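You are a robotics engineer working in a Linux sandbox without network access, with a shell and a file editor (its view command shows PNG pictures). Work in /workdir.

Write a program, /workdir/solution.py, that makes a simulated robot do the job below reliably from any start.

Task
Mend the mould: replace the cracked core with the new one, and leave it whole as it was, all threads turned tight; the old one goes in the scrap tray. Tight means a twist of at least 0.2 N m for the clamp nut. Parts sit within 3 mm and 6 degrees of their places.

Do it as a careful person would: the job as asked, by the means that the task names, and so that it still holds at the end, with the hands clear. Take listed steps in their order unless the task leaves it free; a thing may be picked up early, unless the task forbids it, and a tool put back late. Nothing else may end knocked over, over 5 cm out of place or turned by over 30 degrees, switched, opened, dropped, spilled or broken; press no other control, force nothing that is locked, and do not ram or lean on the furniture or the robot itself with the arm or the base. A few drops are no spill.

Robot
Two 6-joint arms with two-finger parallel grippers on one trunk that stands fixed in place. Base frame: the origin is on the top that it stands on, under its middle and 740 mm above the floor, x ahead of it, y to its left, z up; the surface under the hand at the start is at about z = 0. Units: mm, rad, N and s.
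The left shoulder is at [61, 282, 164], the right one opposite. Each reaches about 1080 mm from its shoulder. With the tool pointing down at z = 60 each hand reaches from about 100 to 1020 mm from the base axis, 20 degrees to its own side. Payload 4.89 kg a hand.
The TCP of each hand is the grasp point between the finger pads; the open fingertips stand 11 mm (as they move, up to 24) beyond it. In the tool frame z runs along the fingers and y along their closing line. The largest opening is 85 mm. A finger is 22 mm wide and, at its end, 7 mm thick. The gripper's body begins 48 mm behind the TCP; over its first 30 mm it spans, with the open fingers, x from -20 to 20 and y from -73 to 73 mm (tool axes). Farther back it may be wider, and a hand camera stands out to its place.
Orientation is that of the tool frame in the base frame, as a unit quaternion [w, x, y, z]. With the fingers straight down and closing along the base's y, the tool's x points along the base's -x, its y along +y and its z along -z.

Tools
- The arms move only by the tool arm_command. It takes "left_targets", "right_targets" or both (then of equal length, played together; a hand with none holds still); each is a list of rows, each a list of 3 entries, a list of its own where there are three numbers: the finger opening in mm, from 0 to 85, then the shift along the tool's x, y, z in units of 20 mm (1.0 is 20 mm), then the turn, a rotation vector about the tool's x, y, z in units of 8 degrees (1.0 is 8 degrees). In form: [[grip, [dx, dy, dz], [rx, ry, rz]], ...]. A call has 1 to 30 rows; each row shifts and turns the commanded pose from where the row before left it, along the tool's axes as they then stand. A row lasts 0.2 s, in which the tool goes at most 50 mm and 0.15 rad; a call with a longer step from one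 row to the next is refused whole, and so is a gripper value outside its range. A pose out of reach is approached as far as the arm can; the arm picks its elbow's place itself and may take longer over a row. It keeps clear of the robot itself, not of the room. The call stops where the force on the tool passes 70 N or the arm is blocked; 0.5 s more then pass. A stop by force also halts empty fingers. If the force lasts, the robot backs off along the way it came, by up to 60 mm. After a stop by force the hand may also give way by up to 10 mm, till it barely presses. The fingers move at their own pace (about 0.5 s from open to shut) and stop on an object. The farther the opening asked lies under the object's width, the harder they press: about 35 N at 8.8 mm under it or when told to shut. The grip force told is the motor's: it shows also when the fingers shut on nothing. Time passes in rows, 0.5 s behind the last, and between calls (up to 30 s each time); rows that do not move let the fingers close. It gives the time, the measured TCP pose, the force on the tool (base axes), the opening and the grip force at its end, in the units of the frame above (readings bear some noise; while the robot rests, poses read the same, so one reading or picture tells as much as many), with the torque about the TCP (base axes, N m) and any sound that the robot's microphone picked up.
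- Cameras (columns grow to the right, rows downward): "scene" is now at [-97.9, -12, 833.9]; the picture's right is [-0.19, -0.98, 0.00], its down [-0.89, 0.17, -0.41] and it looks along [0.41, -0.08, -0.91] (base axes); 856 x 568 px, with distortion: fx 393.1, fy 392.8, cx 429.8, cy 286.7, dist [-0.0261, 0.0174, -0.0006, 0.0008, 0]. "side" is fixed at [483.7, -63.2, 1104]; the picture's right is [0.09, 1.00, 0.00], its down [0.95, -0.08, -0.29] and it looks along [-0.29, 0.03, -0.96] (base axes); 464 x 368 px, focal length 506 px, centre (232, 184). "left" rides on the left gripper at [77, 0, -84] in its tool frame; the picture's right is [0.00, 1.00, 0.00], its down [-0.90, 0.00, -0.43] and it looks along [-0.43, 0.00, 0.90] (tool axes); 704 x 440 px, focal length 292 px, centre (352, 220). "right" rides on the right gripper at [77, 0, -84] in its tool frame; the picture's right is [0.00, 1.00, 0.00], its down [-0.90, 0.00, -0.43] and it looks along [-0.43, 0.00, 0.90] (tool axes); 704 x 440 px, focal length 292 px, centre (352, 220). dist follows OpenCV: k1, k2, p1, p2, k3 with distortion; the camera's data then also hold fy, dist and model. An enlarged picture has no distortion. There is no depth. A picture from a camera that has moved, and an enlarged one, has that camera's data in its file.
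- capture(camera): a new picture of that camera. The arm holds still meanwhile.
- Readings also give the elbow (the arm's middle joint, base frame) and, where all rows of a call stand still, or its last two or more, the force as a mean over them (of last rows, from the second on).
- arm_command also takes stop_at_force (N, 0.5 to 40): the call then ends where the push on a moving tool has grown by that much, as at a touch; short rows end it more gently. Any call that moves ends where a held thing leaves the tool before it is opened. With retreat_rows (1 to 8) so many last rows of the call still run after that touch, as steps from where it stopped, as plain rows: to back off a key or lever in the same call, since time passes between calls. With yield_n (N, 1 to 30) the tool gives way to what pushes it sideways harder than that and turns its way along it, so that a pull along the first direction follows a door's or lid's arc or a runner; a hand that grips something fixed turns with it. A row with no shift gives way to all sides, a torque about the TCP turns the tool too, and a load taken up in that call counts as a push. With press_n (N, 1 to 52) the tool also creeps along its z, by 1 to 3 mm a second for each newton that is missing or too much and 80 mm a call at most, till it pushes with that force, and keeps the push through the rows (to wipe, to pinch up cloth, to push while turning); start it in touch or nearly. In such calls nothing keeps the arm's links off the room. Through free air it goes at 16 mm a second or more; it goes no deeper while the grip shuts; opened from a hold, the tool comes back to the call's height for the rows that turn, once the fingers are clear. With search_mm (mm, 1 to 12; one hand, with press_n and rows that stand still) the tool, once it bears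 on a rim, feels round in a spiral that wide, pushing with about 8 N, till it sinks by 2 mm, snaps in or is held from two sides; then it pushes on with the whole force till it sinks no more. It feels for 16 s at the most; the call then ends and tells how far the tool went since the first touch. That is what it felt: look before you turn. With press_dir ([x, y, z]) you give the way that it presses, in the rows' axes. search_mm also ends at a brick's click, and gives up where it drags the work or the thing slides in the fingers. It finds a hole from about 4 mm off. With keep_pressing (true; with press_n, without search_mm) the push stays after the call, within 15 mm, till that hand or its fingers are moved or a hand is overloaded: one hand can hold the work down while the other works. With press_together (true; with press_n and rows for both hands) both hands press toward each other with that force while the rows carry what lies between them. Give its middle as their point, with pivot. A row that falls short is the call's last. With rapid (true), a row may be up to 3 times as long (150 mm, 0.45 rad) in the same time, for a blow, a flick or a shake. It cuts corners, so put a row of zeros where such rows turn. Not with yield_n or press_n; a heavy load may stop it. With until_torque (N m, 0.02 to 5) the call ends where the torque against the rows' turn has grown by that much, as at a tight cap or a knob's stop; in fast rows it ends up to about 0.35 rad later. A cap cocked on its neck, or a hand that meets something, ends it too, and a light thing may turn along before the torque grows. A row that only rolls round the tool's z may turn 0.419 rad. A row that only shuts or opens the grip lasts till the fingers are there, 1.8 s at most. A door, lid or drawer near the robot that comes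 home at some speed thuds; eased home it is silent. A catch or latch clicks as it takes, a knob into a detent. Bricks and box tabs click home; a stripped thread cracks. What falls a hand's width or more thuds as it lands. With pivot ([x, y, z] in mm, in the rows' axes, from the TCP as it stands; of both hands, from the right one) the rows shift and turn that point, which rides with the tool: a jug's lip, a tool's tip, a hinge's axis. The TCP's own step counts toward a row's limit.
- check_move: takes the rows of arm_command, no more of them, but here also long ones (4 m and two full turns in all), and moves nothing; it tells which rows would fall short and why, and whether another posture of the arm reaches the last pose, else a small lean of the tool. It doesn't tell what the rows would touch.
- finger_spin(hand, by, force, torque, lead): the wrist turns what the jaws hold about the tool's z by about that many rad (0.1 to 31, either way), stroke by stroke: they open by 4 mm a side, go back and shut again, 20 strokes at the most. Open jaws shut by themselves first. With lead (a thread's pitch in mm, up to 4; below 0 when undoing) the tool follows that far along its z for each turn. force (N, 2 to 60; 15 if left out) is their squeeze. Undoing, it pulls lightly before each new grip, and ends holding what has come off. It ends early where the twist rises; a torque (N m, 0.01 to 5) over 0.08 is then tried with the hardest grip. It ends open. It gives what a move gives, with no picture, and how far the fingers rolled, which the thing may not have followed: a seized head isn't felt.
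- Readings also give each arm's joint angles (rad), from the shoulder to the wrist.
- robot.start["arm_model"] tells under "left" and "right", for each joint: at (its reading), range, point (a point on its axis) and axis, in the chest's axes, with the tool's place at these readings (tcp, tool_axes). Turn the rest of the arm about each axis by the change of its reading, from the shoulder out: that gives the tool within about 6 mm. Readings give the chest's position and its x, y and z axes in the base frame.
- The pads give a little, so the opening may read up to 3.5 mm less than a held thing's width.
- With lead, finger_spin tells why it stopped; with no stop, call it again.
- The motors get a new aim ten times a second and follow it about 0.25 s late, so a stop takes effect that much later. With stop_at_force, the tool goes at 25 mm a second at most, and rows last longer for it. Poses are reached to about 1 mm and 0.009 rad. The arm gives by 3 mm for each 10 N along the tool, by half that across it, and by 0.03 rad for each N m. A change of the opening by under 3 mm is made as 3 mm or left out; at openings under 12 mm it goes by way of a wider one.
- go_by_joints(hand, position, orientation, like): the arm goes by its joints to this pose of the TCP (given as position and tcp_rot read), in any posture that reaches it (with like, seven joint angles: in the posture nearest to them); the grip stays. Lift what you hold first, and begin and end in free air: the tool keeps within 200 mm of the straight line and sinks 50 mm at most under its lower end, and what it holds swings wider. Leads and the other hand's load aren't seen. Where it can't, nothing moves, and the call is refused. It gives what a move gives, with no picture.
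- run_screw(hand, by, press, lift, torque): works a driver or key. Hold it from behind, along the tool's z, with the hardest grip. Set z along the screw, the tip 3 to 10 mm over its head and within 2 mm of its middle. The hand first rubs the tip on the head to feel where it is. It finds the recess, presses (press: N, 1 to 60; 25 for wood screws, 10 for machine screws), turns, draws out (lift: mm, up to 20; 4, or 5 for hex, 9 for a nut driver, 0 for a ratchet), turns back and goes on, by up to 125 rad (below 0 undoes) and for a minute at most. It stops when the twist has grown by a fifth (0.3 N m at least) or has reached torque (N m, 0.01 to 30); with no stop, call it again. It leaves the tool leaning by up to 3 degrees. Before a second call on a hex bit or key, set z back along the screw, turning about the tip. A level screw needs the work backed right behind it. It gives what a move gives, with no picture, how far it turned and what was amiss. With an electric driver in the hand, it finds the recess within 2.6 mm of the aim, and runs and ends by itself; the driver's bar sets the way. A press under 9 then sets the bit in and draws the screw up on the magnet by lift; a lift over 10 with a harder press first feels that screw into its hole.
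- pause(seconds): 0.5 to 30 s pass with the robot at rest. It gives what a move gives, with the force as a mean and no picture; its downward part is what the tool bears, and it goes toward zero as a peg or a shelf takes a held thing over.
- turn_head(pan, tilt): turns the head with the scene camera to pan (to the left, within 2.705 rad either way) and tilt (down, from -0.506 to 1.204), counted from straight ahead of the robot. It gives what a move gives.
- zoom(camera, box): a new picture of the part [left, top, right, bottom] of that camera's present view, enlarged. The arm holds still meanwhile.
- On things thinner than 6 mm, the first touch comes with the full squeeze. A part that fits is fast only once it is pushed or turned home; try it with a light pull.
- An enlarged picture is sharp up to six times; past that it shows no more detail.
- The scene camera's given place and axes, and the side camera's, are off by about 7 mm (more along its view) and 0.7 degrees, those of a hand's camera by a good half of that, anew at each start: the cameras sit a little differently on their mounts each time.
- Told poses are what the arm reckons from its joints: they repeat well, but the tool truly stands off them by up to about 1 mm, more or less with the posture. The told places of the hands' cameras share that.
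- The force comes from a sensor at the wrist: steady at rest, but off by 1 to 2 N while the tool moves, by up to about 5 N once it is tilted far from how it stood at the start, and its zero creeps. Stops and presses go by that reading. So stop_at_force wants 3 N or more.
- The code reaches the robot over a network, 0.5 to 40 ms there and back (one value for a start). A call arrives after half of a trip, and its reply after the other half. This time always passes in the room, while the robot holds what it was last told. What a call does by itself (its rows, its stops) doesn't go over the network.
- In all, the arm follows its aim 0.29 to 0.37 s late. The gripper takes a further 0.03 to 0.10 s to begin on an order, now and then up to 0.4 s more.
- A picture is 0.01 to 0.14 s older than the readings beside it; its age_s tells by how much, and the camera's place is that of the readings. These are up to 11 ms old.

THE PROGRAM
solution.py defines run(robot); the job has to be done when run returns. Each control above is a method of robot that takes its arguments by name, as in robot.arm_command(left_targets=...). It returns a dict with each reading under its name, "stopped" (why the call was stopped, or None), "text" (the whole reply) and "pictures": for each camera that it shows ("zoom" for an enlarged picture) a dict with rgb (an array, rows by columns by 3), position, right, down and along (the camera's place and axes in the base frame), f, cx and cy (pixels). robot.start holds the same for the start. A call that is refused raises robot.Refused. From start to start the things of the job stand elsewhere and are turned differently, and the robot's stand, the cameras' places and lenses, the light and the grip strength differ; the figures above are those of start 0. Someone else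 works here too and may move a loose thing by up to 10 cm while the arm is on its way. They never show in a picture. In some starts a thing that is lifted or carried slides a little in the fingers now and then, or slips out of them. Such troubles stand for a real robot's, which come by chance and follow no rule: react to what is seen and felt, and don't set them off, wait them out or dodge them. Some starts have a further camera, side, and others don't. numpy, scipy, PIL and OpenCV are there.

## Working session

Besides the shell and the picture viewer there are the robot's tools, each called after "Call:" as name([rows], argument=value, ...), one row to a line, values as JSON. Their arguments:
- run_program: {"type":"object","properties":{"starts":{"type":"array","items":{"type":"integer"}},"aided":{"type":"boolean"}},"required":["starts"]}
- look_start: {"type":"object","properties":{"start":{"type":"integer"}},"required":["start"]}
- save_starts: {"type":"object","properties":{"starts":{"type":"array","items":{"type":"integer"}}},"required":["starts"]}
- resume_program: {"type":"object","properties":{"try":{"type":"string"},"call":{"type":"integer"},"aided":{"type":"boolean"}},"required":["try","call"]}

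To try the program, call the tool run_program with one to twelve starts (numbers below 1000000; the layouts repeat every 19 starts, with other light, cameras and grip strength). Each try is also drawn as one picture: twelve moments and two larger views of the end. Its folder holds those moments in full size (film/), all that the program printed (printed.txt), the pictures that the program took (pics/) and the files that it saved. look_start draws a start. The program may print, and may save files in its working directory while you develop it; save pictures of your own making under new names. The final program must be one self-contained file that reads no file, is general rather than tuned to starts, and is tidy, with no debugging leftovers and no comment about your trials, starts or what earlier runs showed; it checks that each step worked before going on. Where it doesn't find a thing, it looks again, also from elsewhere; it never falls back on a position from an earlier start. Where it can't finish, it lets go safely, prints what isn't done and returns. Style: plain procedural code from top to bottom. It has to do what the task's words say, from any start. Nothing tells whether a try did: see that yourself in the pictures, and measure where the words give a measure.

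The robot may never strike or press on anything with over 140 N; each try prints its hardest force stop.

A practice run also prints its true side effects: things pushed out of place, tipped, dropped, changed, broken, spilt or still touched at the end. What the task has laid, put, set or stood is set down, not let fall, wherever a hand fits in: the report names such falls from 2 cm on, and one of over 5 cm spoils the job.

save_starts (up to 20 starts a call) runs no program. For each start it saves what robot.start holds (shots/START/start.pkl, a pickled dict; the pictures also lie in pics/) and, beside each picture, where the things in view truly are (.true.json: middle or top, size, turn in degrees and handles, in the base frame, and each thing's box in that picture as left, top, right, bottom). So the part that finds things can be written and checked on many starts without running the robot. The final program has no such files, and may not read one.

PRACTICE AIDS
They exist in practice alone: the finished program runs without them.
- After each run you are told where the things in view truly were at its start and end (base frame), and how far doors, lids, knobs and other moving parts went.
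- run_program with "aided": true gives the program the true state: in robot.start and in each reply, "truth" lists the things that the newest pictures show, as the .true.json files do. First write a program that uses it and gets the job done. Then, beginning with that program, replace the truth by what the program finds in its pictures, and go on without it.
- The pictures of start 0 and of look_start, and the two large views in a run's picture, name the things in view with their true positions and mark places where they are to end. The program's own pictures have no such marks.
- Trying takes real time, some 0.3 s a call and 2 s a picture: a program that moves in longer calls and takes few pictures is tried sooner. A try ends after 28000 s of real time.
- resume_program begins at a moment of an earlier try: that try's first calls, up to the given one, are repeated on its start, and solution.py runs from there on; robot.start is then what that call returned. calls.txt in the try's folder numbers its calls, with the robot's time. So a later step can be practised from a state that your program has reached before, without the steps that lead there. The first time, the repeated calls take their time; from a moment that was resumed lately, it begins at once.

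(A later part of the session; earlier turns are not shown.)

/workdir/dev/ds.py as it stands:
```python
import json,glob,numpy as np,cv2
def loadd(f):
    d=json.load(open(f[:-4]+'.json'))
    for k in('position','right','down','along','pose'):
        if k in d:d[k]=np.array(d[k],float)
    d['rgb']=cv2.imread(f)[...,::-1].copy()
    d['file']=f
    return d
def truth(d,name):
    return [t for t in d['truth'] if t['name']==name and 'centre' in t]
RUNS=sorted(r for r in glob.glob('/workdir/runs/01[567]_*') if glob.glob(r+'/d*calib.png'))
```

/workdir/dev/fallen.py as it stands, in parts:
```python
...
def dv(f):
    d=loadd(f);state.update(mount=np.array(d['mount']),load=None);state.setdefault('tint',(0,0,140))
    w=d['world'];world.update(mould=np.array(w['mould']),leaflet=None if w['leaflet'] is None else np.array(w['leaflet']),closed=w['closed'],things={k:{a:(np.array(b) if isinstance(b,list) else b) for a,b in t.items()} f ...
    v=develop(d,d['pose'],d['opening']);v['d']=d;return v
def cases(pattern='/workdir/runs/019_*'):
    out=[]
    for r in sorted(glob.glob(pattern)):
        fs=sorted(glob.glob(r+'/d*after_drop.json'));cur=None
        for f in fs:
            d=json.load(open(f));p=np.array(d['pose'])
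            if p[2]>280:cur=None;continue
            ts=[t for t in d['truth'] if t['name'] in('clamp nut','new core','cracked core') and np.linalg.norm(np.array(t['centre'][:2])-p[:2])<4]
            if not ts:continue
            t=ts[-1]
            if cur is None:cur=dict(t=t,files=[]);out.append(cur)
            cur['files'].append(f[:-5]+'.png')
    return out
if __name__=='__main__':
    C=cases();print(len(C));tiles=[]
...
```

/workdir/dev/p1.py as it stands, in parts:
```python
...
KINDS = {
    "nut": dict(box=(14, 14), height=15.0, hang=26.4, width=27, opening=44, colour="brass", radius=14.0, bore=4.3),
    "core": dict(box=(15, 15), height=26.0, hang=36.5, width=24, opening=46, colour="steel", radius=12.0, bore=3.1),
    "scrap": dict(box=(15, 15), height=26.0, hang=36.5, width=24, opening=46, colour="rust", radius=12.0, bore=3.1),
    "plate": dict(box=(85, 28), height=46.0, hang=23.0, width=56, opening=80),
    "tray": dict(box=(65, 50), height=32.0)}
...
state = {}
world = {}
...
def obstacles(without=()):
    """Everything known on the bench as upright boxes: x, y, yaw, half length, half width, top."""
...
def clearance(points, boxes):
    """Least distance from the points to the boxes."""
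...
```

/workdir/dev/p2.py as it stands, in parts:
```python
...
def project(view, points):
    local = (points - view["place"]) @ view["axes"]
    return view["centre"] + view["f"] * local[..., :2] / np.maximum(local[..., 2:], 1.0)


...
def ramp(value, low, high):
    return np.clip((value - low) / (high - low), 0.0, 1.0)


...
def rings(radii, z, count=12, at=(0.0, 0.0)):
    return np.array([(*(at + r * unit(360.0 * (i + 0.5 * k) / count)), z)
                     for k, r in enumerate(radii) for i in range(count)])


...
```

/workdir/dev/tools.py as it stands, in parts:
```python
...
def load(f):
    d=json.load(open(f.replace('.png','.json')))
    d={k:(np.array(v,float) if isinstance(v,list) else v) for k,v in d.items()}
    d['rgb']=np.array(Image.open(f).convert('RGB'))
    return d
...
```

View /tmp/m.png

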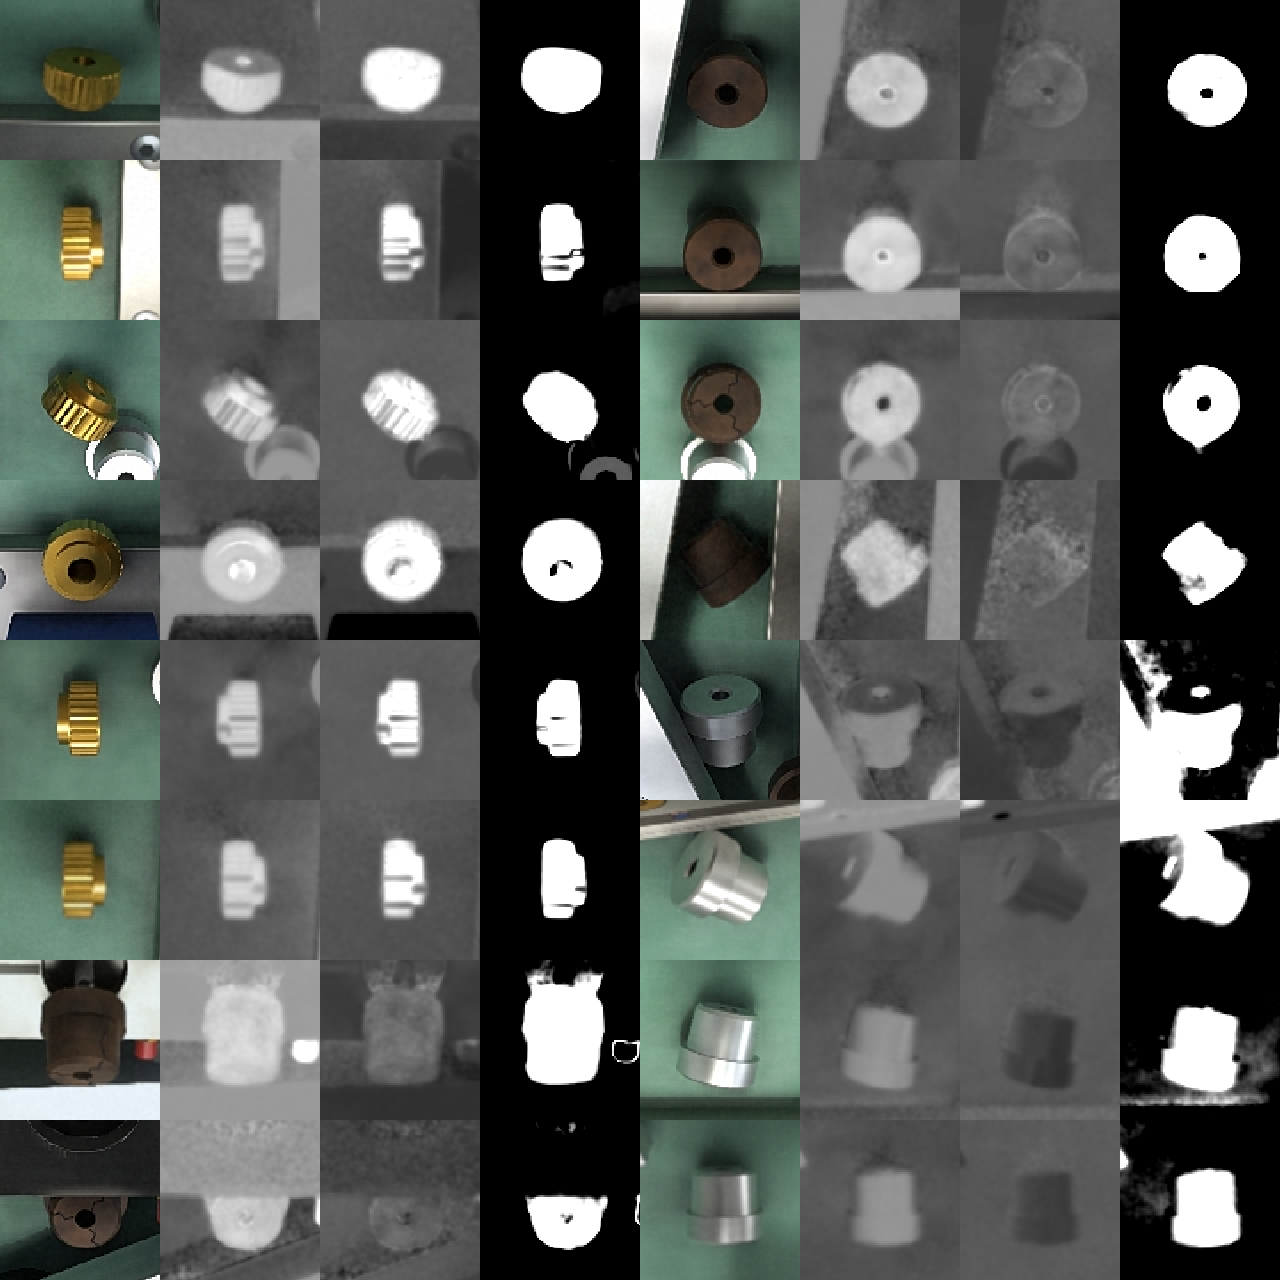

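```bash
cd /workdir/dev; cat > fit.py <<'E'
from fallen import *
KINDS['nut'].update(sections=((9.0,-7.5,-2.5),(14.0,-2.5,7.5)),stands_out='gold')
KINDS['core'].update(sections=((15.0,-13.0,-3.0),(11.8,-3.0,13.0)),stands_out='bare')
KINDS['scrap'].update(sections=((15.0,-13.0,-3.0),(11.8,-3.0,13.0)),stands_out='brown')
def extra(v):
    rgb=v['d']['rgb'].astype(np.float32)
    red, green, blue = cv2.split(cv2.GaussianBlur(rgb, (0, 0), 0.9) + 6.0)
    warm, yellow = np.log(red / green)-state['tint'][0], np.log(green / blue)-state['tint'][1]
    level=green/state['tint'][2]
    v['gold']=np.maximum(ramp(yellow,0.35,0.6)*ramp(warm,0.45,0.33),v['brass']).astype(np.float32)
    v['brown']=(ramp(warm+0.5*yellow,0.12,0.22)*ramp(warm - yellow, 0.45, 0.3) * ramp(level, 1.0, 0.75)*ramp(yellow,0.6,0.45)).astype(np.float32)
    v['bare']=ramp(warm-0.5*yellow,-0.31,-0.2).astype(np.float32)
    return v

def resting(kind, pose):
    """The middle and the axes of a round part at (x, y, bearing, lean, floor), lying on that floor."""
    frame = Rotation.from_euler("ZY", pose[2:4], degrees=True).as_matrix()
    rise = max(radius * abs(frame[2, 0]) - end * frame[2, 2] for radius, *ends in kind["sections"] for end in ends)
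    return np.array([*pose[:2], pose[4] + rise]), frame

CIRCLE=rings([1.0], 0.0, 24)
def likeness(views, kind, pose):
    """How well the outline of a round part in this pose matches what stands out in the views."""
    middle, frame = resting(kind, pose)
    spokes, total = CIRCLE @ frame.T, []
    for view in views:
        centre = project(view, middle).round()
        whole, upper = np.zeros((2, 111, 111), np.uint8)
        for radius, *ends in kind["sections"]:
            rims = (project(view, middle + radius * spokes + np.reshape(ends, (2, 1, 1)) * frame[:, 2]) - centre + 55)
            rims = (rims * 16).astype(np.int32)
            up = (spokes[:, 2] > 0.3) | (np.array([[-1], [1]]) * frame[2, 2] > 0.3)
            cv2.fillConvexPoly(whole, cv2.convexHull(rims.reshape(-1, 2)), 1, shift=4)
            cv2.fillConvexPoly(upper, cv2.convexHull(rims[up]), 1, shift=4)
        seen, free = (cv2.getRectSubPix(view[layer], (111, 111), tuple(centre)) for layer in (kind["stands_out"], "free"))
        inside = (upper - cv2.erode(upper, K9)) * free
        outside = (cv2.dilate(whole, K9) - whole) * free
        total.append((seen * inside).sum() / (inside.sum() + 10) - (seen * outside).sum() / (outside.sum() + 10))
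    return float(np.mean(total))
K9=cv2.getStructuringElement(cv2.MORPH_ELLIPSE,(11,11))
def climb(score, pose, steps, rounds):
    best = score(pose)
    for _ in range(rounds):
        for step in np.diag(steps)[np.nonzero(steps)]:
            for sign in (1, -1):
                while (value := score(pose + sign * step)) > best:
                    best, pose = value, pose + sign * step
        steps = steps / 2.0
    return best, pose
def fit_fallen(views,kind,xy,floors):
    def score(pose):return likeness(views,kind,pose)
    side=kind.get('side',90)
    starts=[np.array([*xy,b,l,f],float) for f in floors for b,l in [(0,0),(0,180)]+[(b,side) for b in range(0,360,30)]+[(b,35) for b in range(0,360,60)]]
    fits=sorted((climb(score,p,np.array([3.,3,0,0,0]),2) for p in starts),key=lambda f:-f[0])
    fits=[climb(score,p,np.array([2.,2,12,0,0]) if p[3]!=35 else np.array([2.,2,16,10,0]),3) for _,p in fits[:6]]
    return sorted(fits,key=lambda f:-f[0])
KINDS['core']['side']=KINDS['scrap']['side']=102
if __name__=='__main__':
    C=cases();tiles=[]
    for i,c in enumerate(C):
        t=c['t'];kind=KINDS[{'clamp nut':'nut','new core':'core','cracked core':'scrap'}[t['name']]]
        V=[extra(dv(f)) for f in c['files']]
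        bx=obstacles(list(world['things']))
        V2=[v for v in V if clearance(np.linspace(np.array(t['centre'])+[0,0,14],v['place'],30),bx)>0] or V
        V2=V2[:3]
        t0=time.time();F=fit_fallen(V2,kind,np.array(t['centre'][:2])+np.random.uniform(-4,4,2),(0,16,70))
        s,p=F[0];m,fr=resting(kind,p)
        rival=[f for f in F if resting(kind,f[1])[1][:,2]@fr[:,2]<0.7]
        print(i,t['name'],len(V2),'true tilt',t['tilt'],'fit',p[2:].round(),'err',m-t['centre'],round(s,2),'rival',(round(rival[0][0],2),rival[0][1][2:].round().tolist()) if rival else None,round(time.time()-t0,1))
        for v in (V2*2)[:2]:
            x,y=project(v,np.array(t['centre'])).astype(int)
            im=cv2.resize(cv2.copyMakeBorder(v['d']['rgb'],60,60,60,60,0)[y+10:y+110,x+10:x+110,::-1],(170,170),interpolation=cv2.INTER_CUBIC)
            for r,*ends in kind['sections']:
                for e in ends:
                    q=(project(v,m+r*CIRCLE@fr.T+e*fr[:,2])-[x-50,y-50]+0.5)*1.7
                    cv2.polylines(im,[q.astype(np.int32)],True,(255,0,255),1)
            cv2.putText(im,str(i),(2,14),0,0.5,(255,255,0),1);tiles.append(im)
    cv2.imwrite('/tmp/m.png',np.vstack([np.hstack(tiles[i:i+8]) for i in range(0,len(tiles),8)]))
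E
python3 fit.py
```

```text
0 clamp nut 1 true tilt 0 fit [48. 15. 16.] err [-0.6  0.4  1.6] 0.89 rival (0.83, [0.0, 180.0, 16.0]) 1.3
1 clamp nut 2 true tilt 90 fit [261.  90.   0.] err [ 0.3 -0.2 -0. ] 0.88 rival (0.76, [69.0, 90.0, 0.0]) 2.3
2 cracked core 3 true tilt 37 fit [180.  28.  70.] err [ 1.  -0.4 -0.5] 0.77 rival (0.68, [225.0, 102.0, 70.0]) 4.0
3 new core 3 true tilt 103 fit [180. 102.  70.] err [7.  0.1 1.2] 0.24 rival (0.19, [78.0, 102.0, 70.0]) 4.0
4 clamp nut 3 true tilt 90 fit [90. 90.  0.] err [-0.4  0.   0. ] 0.8 rival (0.68, [285.0, 90.0, 0.0]) 3.5
5 cracked core 3 true tilt 0 fit [15.  0. 70.] err [-0.   0.1  0. ] 0.76 rival (0.59, [-6.0, 102.0, 70.0]) 3.9
6 cracked core 3 true tilt 0 fit [36.  0. 70.] err [0.4 0.8 0. ] 0.33 rival (0.28, [51.0, 102.0, 16.0]) 3.6
7 clamp nut 3 true tilt 90 fit [147.  90.   0.] err [-0.3 -0.9  1. ] 0.9 rival (0.77, [318.0, 90.0, 0.0]) 3.0
8 clamp nut 1 true tilt 180 fit [ 33. 180.  16.] err [-0.2 -0.6 -0.5] 0.94 rival (0.92, [-6.0, 0.0, 16.0]) 1.3
9 cracked core 3 true tilt 0 fit [ 0.  0. 16.] err [ 0.  -0.3  0. ] 0.67 rival (0.6, [0.0, 180.0, 0.0]) 3.6
10 new core 3 true tilt 101 fit [276. 102.   0.] err [ 0.2 -1.6  0.2] 0.43 rival (0.37, [162.0, 102.0, 0.0]) 3.4
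11 clamp nut 1 true tilt 90 fit [102.  90.  16.] err [ 2.7  8.4 16. ] 0.94 rival (0.87, [282.0, 90.0, 16.0]) 1.2
12 clamp nut 3 true tilt 90 fit [270.  90.   0.] err [1.5 1.3 0. ] 0.92 rival (0.81, [78.0, 90.0, 0.0]) 3.2
13 cracked core 3 true tilt 180 fit [306. 102.   0.] err [1.7 1.8 1.2] 0.64 rival (0.62, [144.0, 102.0, 0.0]) 3.4
14 clamp nut 3 true tilt 0 fit [232.   0.  16.] err [-0.2 -1.1 -0.5] 0.9 rival (0.77, [0.0, 180.0, 16.0]) 3.7
15 clamp nut 1 true tilt 0 fit [12.  0. 16.] err [-0.6 -0.3 -0.5] 0.91 rival (0.83, [-12.0, 180.0, 16.0]) 1.2
16 cracked core 3 true tilt 0 fit [ 0.  0. 70.] err [-0.4  0.2  0. ] 0.79 rival (0.62, [0.0, 102.0, 70.0]) 3.7
17 new core 3 true tilt 103 fit [237. 102.   0.] err [ 0.7 -0.1  0.2] 0.65 rival (0.52, [9.0, 102.0, 0.0]) 3.6
18 clamp nut 3 true tilt 90 fit [87. 90.  0.] err [ 1.1 -0.8 -0. ] 0.9 rival (0.82, [285.0, 90.0, 0.0]) 3.0
19 clamp nut 3 true tilt 90 fit [90. 90.  0.] err [-0.3 -0.2  0. ] 0.91 rival (0.8, [288.0, 90.0, 0.0]) 3.1
20 cracked core 3 true tilt 180 fit [  0. 180.   0.] err [-1.2  0.8  0. ] 0.75 rival (0.74, [6.0, 102.0, 0.0]) 3.4
21 new core 3 true tilt 39 fit [177. 102.  70.] err [ 9.   0.5 -4.8] 0.3 rival (0.23, [-12.0, 0.0, 70.0]) 3.5
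22 clamp nut 1 true tilt 0 fit [ 8.  8. 16.] err [-0.8  0.3  0.6] 0.92 rival (0.87, [164.0, 45.0, 16.0]) 1.3
23 cracked core 3 true tilt 23 fit [174. 102.   0.] err [-0.8  0.1 -2.8] 0.66 rival (0.66, [0.0, 102.0, 0.0]) 3.6
24 new core 3 true tilt 102 fit [-12. 102.   0.] err [0.2 0.4 0.2] 0.79 rival (0.56, [204.0, 102.0, 0.0]) 3.4
25 cracked core 3 true tilt 101 fit [129. 102.   0.] err [-0.4  0.3  0.2] 0.6 rival (0.56, [12.0, 102.0, 0.0]) 3.5
26 new core 3 true tilt 107 fit [180. 102.   0.] err [ 10.7 -41.5 -68.8] 0.27 rival (0.23, [81.0, 102.0, 0.0]) 3.9
27 clamp nut 1 true tilt 0 fit [114.  90.   0.] err [-11.7  15.5 -10. ] 0.13 rival (0.07, [192.0, 90.0, 0.0]) 1.3
28 clamp nut 3 true tilt 90 fit [285.  90.   0.] err [-0.6  0.4  0. ] 0.77 rival (0.69, [108.0, 90.0, 0.0]) 3.1
29 clamp nut 1 true tilt 0 fit [-12.   0.  16.] err [-0.1  0.7 -0.5] 0.91 rival (0.89, [6.0, 180.0, 16.0]) 1.4
30 cracked core 3 true tilt 0 fit [-6.  0. 70.] err [-1.3 -0.2  0. ] 0.77 rival (0.6, [3.0, 102.0, 70.0]) 3.8
31 new core 3 true tilt 103 fit [  0. 102.   0.] err [ 0.1 -1.2  0.2] 0.72 rival (0.54, [144.0, 102.0, 0.0]) 3.4
```

View /tmp/m.png

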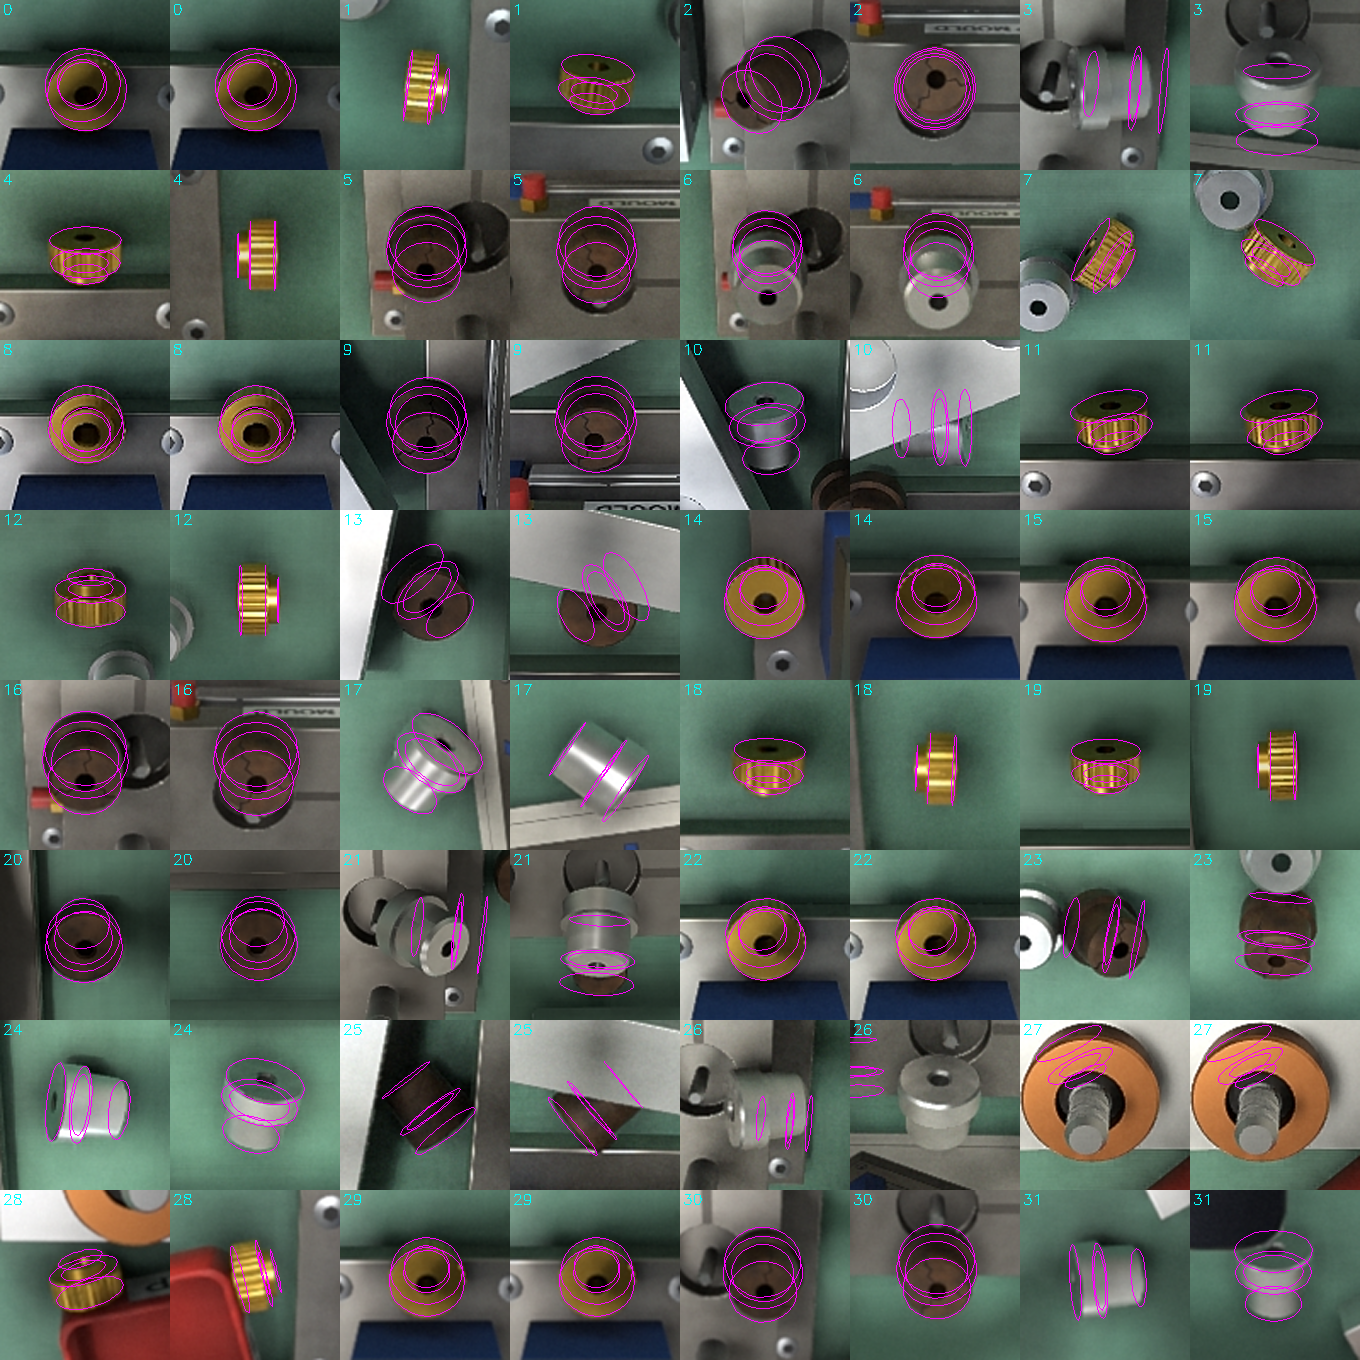

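```bash
cd /workdir/dev; python3 - <<'E'
s=open('fit.py').read()
a=s.index('def likeness');b=s.index('K9=')
s=s[:a]+'''def likeness(views, kind, pose):
    """How well a round part in this pose matches the colours and the edges in the views."""
    middle, frame = resting(kind, pose)
    spokes, total = CIRCLE @ frame.T, []
    for view in views:
        centre = project(view, middle).round()
        faces, upper = np.zeros((2, 101, 101), np.uint8)
        near = 1 if (view["place"] - middle) @ frame[:, 2] > 0 else -1
        end = near * kind["height"] / 2
        for number, (radius, *ends) in enumerate((*kind["sections"][::near], (kind["bore"], end, end))):
            rims = project(view, middle + radius * spokes + np.reshape(ends, (2, 1, 1)) * frame[:, 2])
            rims = ((rims - centre + 50) * 16).astype(np.int32)
            up = (spokes[:, 2] > 0.3) | (np.array([[-1], [1]]) * frame[2, 2] > 0.3)
            cv2.fillConvexPoly(faces, cv2.convexHull(rims.reshape(-1, 2)), 2 * number + 1, shift=4)
            cv2.fillConvexPoly(faces, cv2.convexHull(rims[max(near, 0)]), 2 * number + 2, shift=4)
            cv2.fillConvexPoly(upper, cv2.convexHull(rims[up]), 1, shift=4)
        seen, sharp, free = (cv2.getRectSubPix(view[layer], (101, 101), tuple(centre))
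                             for layer in (kind["stands_out"], "edges", "free"))
        whole = np.minimum(faces, 1)
        inside, outside, edges = (mask * free / (mask.sum() + 1) for mask in (
            upper - cv2.erode(upper, K9), cv2.dilate(whole, K9) - whole,
            cv2.morphologyEx(faces, cv2.MORPH_GRADIENT, K3) > 0))
        total.append((seen * (inside - outside) + WE*sharp * edges).sum())
    return float(np.mean(total))
K3=cv2.getStructuringElement(cv2.MORPH_CROSS,(3,3));WE=1.5
'''+s[b:]
s=s.replace('''    return v

def resting''','''    g=np.log(cv2.GaussianBlur(rgb.mean(2),(0,0),0.9)+12)
    v['edges']=ramp(np.hypot(*np.gradient(g)),0.015,0.07).astype(np.float32)
    return v

def resting''')
s=s.replace("np.array([3.,3,0,0,0]),2)","np.array([3.,3,0,0,0]),3)")
open('fit.py','w').write(s)
E
python3 fit.py
```

```text
0 clamp nut 1 true tilt 0 fit [-6.  0. 16.] err [-0.2 -0.  -0.5] 2.25 rival (1.99, [168.0, 50.0, 16.0]) 1.9
1 clamp nut 2 true tilt 90 fit [264.  90.   0.] err [ 0.1 -0.6  0. ] 1.96 rival (1.58, [90.0, 90.0, 0.0]) 3.7
2 cracked core 3 true tilt 37 fit [184.  35.  70.] err [ 0.2 -0.1  0.3] 1.88 rival (1.59, [135.0, 102.0, 70.0]) 6.1
3 new core 3 true tilt 103 fit [ -3. 102.  70.] err [0.4 0.3 1.2] 1.2 rival (1.06, [0.0, 48.0, 70.0]) 5.4
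4 clamp nut 3 true tilt 90 fit [90. 90.  0.] err [-0.4  0.4  0. ] 2.03 rival (1.67, [273.0, 90.0, 0.0]) 5.4
5 cracked core 3 true tilt 0 fit [ 0.  0. 70.] err [-0.2  0.1  0. ] 1.95 rival (1.52, [0.0, 102.0, 70.0]) 5.3
6 cracked core 3 true tilt 0 fit [ 6.  0. 70.] err [-0.2  1.1  0. ] 1.45 rival (1.19, [42.0, 102.0, 16.0]) 5.6
7 clamp nut 3 true tilt 90 fit [144.  90.   0.] err [-0.7 -0.7  1. ] 2.11 rival (1.76, [315.0, 90.0, 0.0]) 5.5
8 clamp nut 1 true tilt 180 fit [  6. 180.  16.] err [ 0.2 -0.5 -0.5] 2.08 rival (2.07, [0.0, 0.0, 16.0]) 2.0
9 cracked core 3 true tilt 0 fit [ 0.  0. 16.] err [ 0.1 -0.6  0. ] 1.92 rival (1.61, [6.0, 180.0, 0.0]) 5.3
10 new core 3 true tilt 101 fit [276. 102.   0.] err [-0.  -1.4  0.2] 1.33 rival (1.19, [168.0, 102.0, 0.0]) 5.4
11 clamp nut 1 true tilt 90 fit [90. 90.  0.] err [1.8 1.2 0. ] 2.13 rival (2.02, [12.0, 180.0, 0.0]) 1.9
12 clamp nut 3 true tilt 90 fit [270.  90.   0.] err [1.5 1.1 0. ] 2.02 rival (1.73, [90.0, 90.0, 0.0]) 5.4
13 cracked core 3 true tilt 180 fit [  6. 180.   0.] err [1.7 0.7 0. ] 1.62 rival (1.38, [285.0, 102.0, 0.0]) 5.7
14 clamp nut 3 true tilt 0 fit [36.  0. 16.] err [-0.3 -0.6 -0.5] 2.15 rival None 5.5
15 clamp nut 1 true tilt 0 fit [12.  0. 16.] err [-0.2 -0.7 -0.5] 2.23 rival (1.77, [36.0, 180.0, 16.0]) 2.0
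16 cracked core 3 true tilt 0 fit [51.  0. 70.] err [-0.6  0.4  0. ] 1.98 rival (1.5, [0.0, 102.0, 70.0]) 5.8
17 new core 3 true tilt 103 fit [237. 102.   0.] err [ 0.2 -0.1  0.2] 1.61 rival (1.29, [324.0, 102.0, 0.0]) 5.7
18 clamp nut 3 true tilt 90 fit [90. 90.  0.] err [ 0.7 -0.6  0. ] 2.0 rival (1.74, [279.0, 90.0, 0.0]) 5.2
19 clamp nut 3 true tilt 90 fit [90. 90.  0.] err [-0.4 -0.1  0. ] 2.09 rival (1.79, [270.0, 90.0, 0.0]) 5.3
20 cracked core 3 true tilt 180 fit [  6. 180.   0.] err [-0.7  0.1  0. ] 2.03 rival (1.62, [21.0, 102.0, 0.0]) 5.6
21 new core 3 true tilt 39 fit [171. 102.  70.] err [ 9.2  2.  -4.8] 1.01 rival (0.97, [270.0, 102.0, 70.0]) 5.6
22 clamp nut 1 true tilt 0 fit [-6.  0. 16.] err [-0.5  0.1 -0.5] 2.27 rival (1.95, [164.0, 48.0, 16.0]) 2.0
23 cracked core 3 true tilt 23 fit [27.  0.  0.] err [ 1.6  0.5 -4. ] 1.54 rival (1.54, [171.0, 102.0, 0.0]) 5.3
24 new core 3 true tilt 102 fit [-12. 102.   0.] err [-0.5  0.4  0.2] 1.73 rival (1.26, [0.0, 0.0, 0.0]) 5.5
25 cracked core 3 true tilt 101 fit [129. 102.   0.] err [-0.7  0.6  0.2] 1.69 rival (1.49, [234.0, 102.0, 0.0]) 5.2
26 new core 3 true tilt 107 fit [ -3. 102.  70.] err [-0.1  0.8  1.2] 1.18 rival (1.04, [180.0, 102.0, 16.0]) 5.6
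27 clamp nut 1 true tilt 0 fit [51. 90.  0.] err [  9.7  12.2 -10. ] 1.08 rival (1.04, [210.0, 90.0, 0.0]) 2.0
28 clamp nut 3 true tilt 90 fit [285.  90.   0.] err [-0.4 -0.3  0. ] 1.89 rival (1.78, [114.0, 90.0, 0.0]) 5.3
29 clamp nut 1 true tilt 0 fit [-36.   0.  16.] err [-0.3  0.2 -0.5] 2.18 rival None 2.0
30 cracked core 3 true tilt 0 fit [ 0.  0. 70.] err [-1.1 -0.3  0. ] 1.94 rival (1.51, [9.0, 102.0, 70.0]) 5.7
31 new core 3 true tilt 103 fit [  3. 102.   0.] err [-0.5 -0.8  0.2] 1.61 rival (1.32, [24.0, 0.0, 0.0]) 5.8
```

```bash
cd /workdir/dev; cat > moved.py <<'E'
import json,glob,sys,numpy as np
for r in sorted(glob.glob(sys.argv[1])):
    last={}
    for f in sorted(glob.glob(r+'/d*.json')):
        d=json.load(open(f))
        for t in d['truth']:
            if t['name'] in sys.argv[2:]:
                k=t['name'];c=(t['centre'],t['yaw'])
                if k in last and last[k][0]!=c:print(r[-11:],k,last[k][1],last[k][0],'->',f.split('/')[-1],c,np.round(d['pose']))
                last[k]=(c,f.split('/')[-1])
E
python3 moved.py '/workdir/runs/01[89]_*' leaflet 'scrap tray'; grep -n -A12 "d02[0-9]_" ../runs/019_start13/log.txt | cut -c1-170 | sed -n 1,45p
```

```text
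66:[346.4 c180] PIC d020_after_drop new cor[288, -47, 13] cavity [275, 150, 83] clamp n[270, 277, 14]T90 clamp n[275, -4, 14]T90 scrap t[370, -190, 16]
67-[356.5 c185] cmd {'stop_at_force': 6.0} m [276.2 150.8  92.9  89.7   0.3] F [0.5, 0.0, -0.1] Tz -0.01 o 80.4 
68-[356.5 c185] > take_hold cavity plate [276.4 151.1] 70.0 89.8765252306681
69-[358.0 c186] < take_hold (True, array([-0.5, -0. , 23.1]), 55.9, 36.3)
70-[361.4 c187] cmd {'stop_at_force': 30.0} m [275.7 150.5 149.7  89.7   0.3] F [0.1, 0.0, -11.3] Tz -0.01 o 55.9 
71:[369.5 c193] PIC d021_after_drop new cor[288, -47, 13] cavity [169, 163, 28]T90 clamp n[270, 277, 14]T90 clamp n[275, -4, 14]T90 cracked[275, 124, 73]
72-[369.5 c193] RES cavity plate top d=35 moved [-72.  12.] z 28.0 tilt 90 [('sprue ', [-23, 5, -1], 94), ('locati', [-38, 9, -2], 90), ('guide ', [-96, 77, -15], 79), ('
73:[377.9 c197] PIC d022_after_drop new cor[288, -47, 13] cavity [169, 163, 28]T90 clamp n[270, 277, 14]T90 clamp n[275, -4, 14]T90 cracked[275, 124, 73] scrap t[370, -19
74:[380.5 c200] PIC d023_after_drop new cor[288, -47, 13] cavity [169, 163, 28]T90 clamp n[270, 277, 14]T90 clamp n[275, -4, 14]T90 cracked[275, 124, 73] scrap t[370, -19
75:[383.1 c203] PIC d024_after_drop new cor[288, -47, 13] cavity [169, 163, 28]T90 clamp n[270, 277, 14]T90 clamp n[275, -4, 14]T90 cracked[275, 124, 73] scrap t[370, -19
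76:[385.6 c206] PIC d025_after_drop new cor[288, -47, 13] cavity [169, 163, 28]T90 clamp n[270, 277, 14]T90 clamp n[275, -4, 14]T90 cracked[275, 124, 73] scrap t[370, -19
77-[385.6 c206] > cracked_pocket
78:[388.4 c209]   PIC d026_view_of_mould new cor[288, -47, 13] cavity [169, 163, 28]T90 clamp n[270, 277, 14]T90 clamp n[275, -4, 14]T90 cracked[275, 124, 73] scrap t[370
79-[388.4 c209] < cracked_pocket [276.3 125.1]
80-[399.0 c215] cmd {'stop_at_force': 6.0} m [276.5 124.7  97.2  89.6   0.2] F [0.2, -0.1, -0.1] Tz 0.01 o 42.8 
81-[399.0 c215] > take_hold cracked core [276.3 125.1] 60.0
82-[400.2 c216] < take_hold (True, array([-0.4, -0. , 37.2]), 24.4, 35.6)
83-[402.6 c217] cmd {'stop_at_force': 30.0} m [276.8 124.7 128.7  89.6  -0. ] F [0.6, -0.1, -2.0] Tz -0.02 o 24.4 
84:[410.5 c223] PIC d027_after_drop new cor[288, -47, 13] cavity [169, 163, 28]T90 clamp n[270, 277, 14]T90 clamp n[275, -4, 14]T90 cracked[347, 132, 13] scrap t[370, -19
85-[410.5 c223] RES cracked core top d=4 moved [67.  7.] z 13.0 tilt 0 
86-[410.5 c223] > pick_up cracked core
87-[410.5 c223]   > approach 25.225
88-[416.4 c225]   < approach [347.  132.   36.5   0.    0. ]
89:[416.4 c226]   PIC d028_pick_up new cor[288, -47, 13] cavity [169, 163, 28]T90 clamp n[270, 277, 14]T90 clamp n[275, -4, 14]T90 cracked[347, 132, 13] scrap t[370, -190
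90-[416.4 c226]   spot cracked core True {'xy': array([348.4, 132.8]), 'yaw': np.float64(0.0), 'floor': 0.0}
91-[416.4 c226]   > approach 25.225
92-[417.8 c228]   < approach [348.4 132.8  36.5   0.    0. ]
93:[417.8 c229]   PIC d029_pick_up new cor[288, -47, 13] cavity [169, 163, 28]T90 clamp n[270, 277, 14]T90 clamp n[275, -4, 14]T90 cracked[347, 132, 13] scrap t[370, -190
94-[417.8 c229]   spot cracked core True {'xy': array([348. , 132.7]), 'yaw': np.float64(0.0), 'floor': 0.0}
95-[422.2 c232]   cmd {'stop_at_force': 6.0} m [348.1 132.9  36.6  -0.2   0. ] F [0.0, 0.3, -0.1] Tz 0.01 o 46.4 
96-[422.2 c232]   > take_hold cracked core [348.  132.7] 0.0 0.0
97-[423.6 c233]   < take_hold (True, array([ 0.1, -0. , 36.6]), 24.0, 35.8)
98-[431.1 c236] cmd {'stop_at_force': 10.0} m [276.8 126.3 127.9  89.4   0.2] F [0.0, 0.2, -0.7] Tz -0.01 o 24.0 
99-[439.2 c242] PIC d030_after_drop new cor[288, -47, 13] cavity [168, 163, 28]T90 clamp n[270, 277, 14]T90 clamp n[275, -4, 14]T90 cracked[192, 122, 13]T180
100-[439.2 c242] RES cracked core top d=-60 moved [-25.  -3.] z 13.0 tilt 180 
101-[447.6 c246] PIC d031_after_drop new cor[288, -47, 13] cavity [168, 163, 28]T90 clamp n[270, 277, 14]T90 clamp n[275, -4, 14]T90 cracked[192, 122, 13]T180 scrap t[370
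102-[450.3 c249] PIC d032_after_drop new cor[288, -47, 13] cavity [168, 163, 28]T90 clamp n[270, 277, 14]T90 clamp n[275, -4, 14]T90 cracked[192, 122, 13]T180 scrap t[370
103-[452.9 c252] PIC d033_after_drop new cor[288, -47, 13] cavity [168, 163, 28]T90 clamp n[270, 277, 14]T90 clamp n[275, -4, 14]T90 cracked[192, 122, 13]T180 scrap t[370
104-[455.4 c255] PIC d034_after_drop new cor[288, -47, 13] cavity [168, 163, 28]T90 clamp n[270, 277, 14]T90 clamp n[275, -4, 14]T90 cracked[192, 122, 13]T180 scrap t[370
105-[455.4 c255] > pick_up new coreTraceback (most recent call last):
  File "/workdir/dev/moved.py", line 8, in <module>
    k=t['name'];c=(t['centre'],t['yaw'])
                   ~^^^^^^^^^^
KeyError: 'centre'
```

```bash
cd /workdir/dev; sed -i "s/if t\['name'\] in sys.argv\[2:\]:/if t['name'] in sys.argv[2:] and 'centre' in t:/" moved.py; python3 moved.py '/workdir/runs/01[89]_*' leaflet 'scrap tray'; sed -n '105,$p' ../runs/019_start13/log.txt | cut -c1-170; grep -B8 "196, -209" ../runs/019_start2/log.txt | head -12 | cut -c1-200
```

```text
019_start13 leaflet d026_view_of_mould.json ([457.0, 108.0, 133.0], -88.0) -> d027_after_drop.json ([459.0, 108.0, 133.0], -88.0) [280. 125. 300.  90.   0.]
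/019_start2 scrap tray d007_find_everything.json ([198.0, -191.0, 16.0], -94.0) -> d008_after_drop.json ([196.0, -209.0, 16.0], -100.0) [224. -21. 300.  90.   0.]
/019_start9 scrap tray d007_find_everything.json ([328.0, -121.0, 16.0], -168.0) -> d008_after_drop.json ([329.0, -124.0, 16.0], -167.0) [274. -65. 300.  90.  -0.]
[455.4 c255] > pick_up new core
[455.4 c255]   > approach 25.225
[460.6 c258]   < approach [287.5 -38.9  36.5 120.    0. ]
[460.6 c259]   PIC d035_pick_up new cor[288, -47, 13] cavity [168, 163, 28]T90 clamp n[270, 277, 14]T90 clamp n[275, -4, 14]T90 cracked[192, 122, 13]T180 scrap t[370, -19
[460.6 c259]   spot new core True {'xy': array([289.9, -46.3]), 'yaw': np.float64(0.0), 'floor': 0.0}
[460.6 c259]   > approach 25.225
[462.2 c261]   < approach [289.9 -46.3  36.5 120.    0. ]
[462.2 c262]   PIC d036_pick_up new cor[288, -47, 13] cavity [168, 163, 28]T90 clamp n[270, 277, 14]T90 clamp n[275, -4, 14]T90 cracked[192, 122, 13]T180 scrap t[370, -19
[462.2 c262]   spot new core True {'xy': array([290.2, -46.4]), 'yaw': np.float64(0.0), 'floor': 0.0}
[466.8 c265]   cmd {'stop_at_force': 6.0} m [290.6 -46.3  37.  119.8   0.1] F [0.3, 0.3, 0.2] Tz 0.0 o 46.4 
[466.8 c265]   > take_hold new core [290.2 -46.4] 0.0 0.0
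[468.0 c266]   < take_hold (True, array([-0.2,  0. , 37.1]), 24.4, 35.7)
[474.1 c269] cmd {'stop_at_force': 10.0} m [277.7 125.  128.   89.8  -0. ] F [0.2, 0.0, -1.4] Tz 0.01 o 24.4 
[482.0 c275] PIC d037_after_drop new cor[208, 168, 13] cavity [168, 163, 28]T90 clamp n[270, 277, 14]T90 clamp n[275, -4, 14]T90 cracked[192, 118, 13]T180 scrap t[370, -1
[482.0 c275] RES new core top d=-12 moved [-56.  43.] z 13.0 tilt 0 
[482.0 c275] > pick_up new core
[482.0 c275]   > approach 25.225
[482.0 c275] ! pick_up Failed the new core is out of reach
[33.2 c22] spot scrap tray True {'xy': array([ 197., -192.]), 'yaw': np.float64(87.1875), 'floor': 0.0}
[33.2 c22] spot new core True {'xy': array([299.6, -23.6]), 'yaw': np.float64(0.0), 'floor': 0.0}
[48.9 c26] cmd {'stop_at_force': 6.0} m [ 224.8   32.4  132.7 -111.3    0. ] F [-0.2, -0.1, 0.2] Tz 0.02 o 44.1 
[111.8 c50] cmd {'stop_at_force': 4.0} m [224.6  32.1 141.5 220.3   0.1] F [-0.3, 0.0, -0.3] Tz 0.02 o 26.9 stopped in row 4 (right hand): the force on the tool changed by as much as 
[124.1 c55] cmd {'stop_at_force': 4.0} m [224.9  32.2 144.9 220.6  -0.1] F [-0.3, 0.4, -0.6] Tz 0.0 o 26.9 
[124.1 c55] > take_hold first nut [224.9  32.4] 118.5
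[125.1 c56] < take_hold (True, array([ 0.1, -0. , 26.4]), 26.9, 48.5)
[126.2 c57] cmd {'stop_at_force': 30.0} m [225.   32.  152.5 220.6  -0.1] F [0.0, 0.1, -0.8] Tz 0.03 o 26.9 
[139.4 c66] PIC d008_after_drop new cor[300, -24, 13] cavity [225, 100, 83] clamp n[225, 168, 114] clamp n[235, -104, 8] scrap t[196, -209, 16]
--
[250.5 c113] RES second nut mid d=51 moved [ 1. 30.] z 14.0 tilt 90 
[253.4 c116] PIC d010_after_drop new cor[300, -24, 13] cavity [225, 100, 83] clamp n[226, 249, 14]T90 clamp n[235, -104, 8]
```

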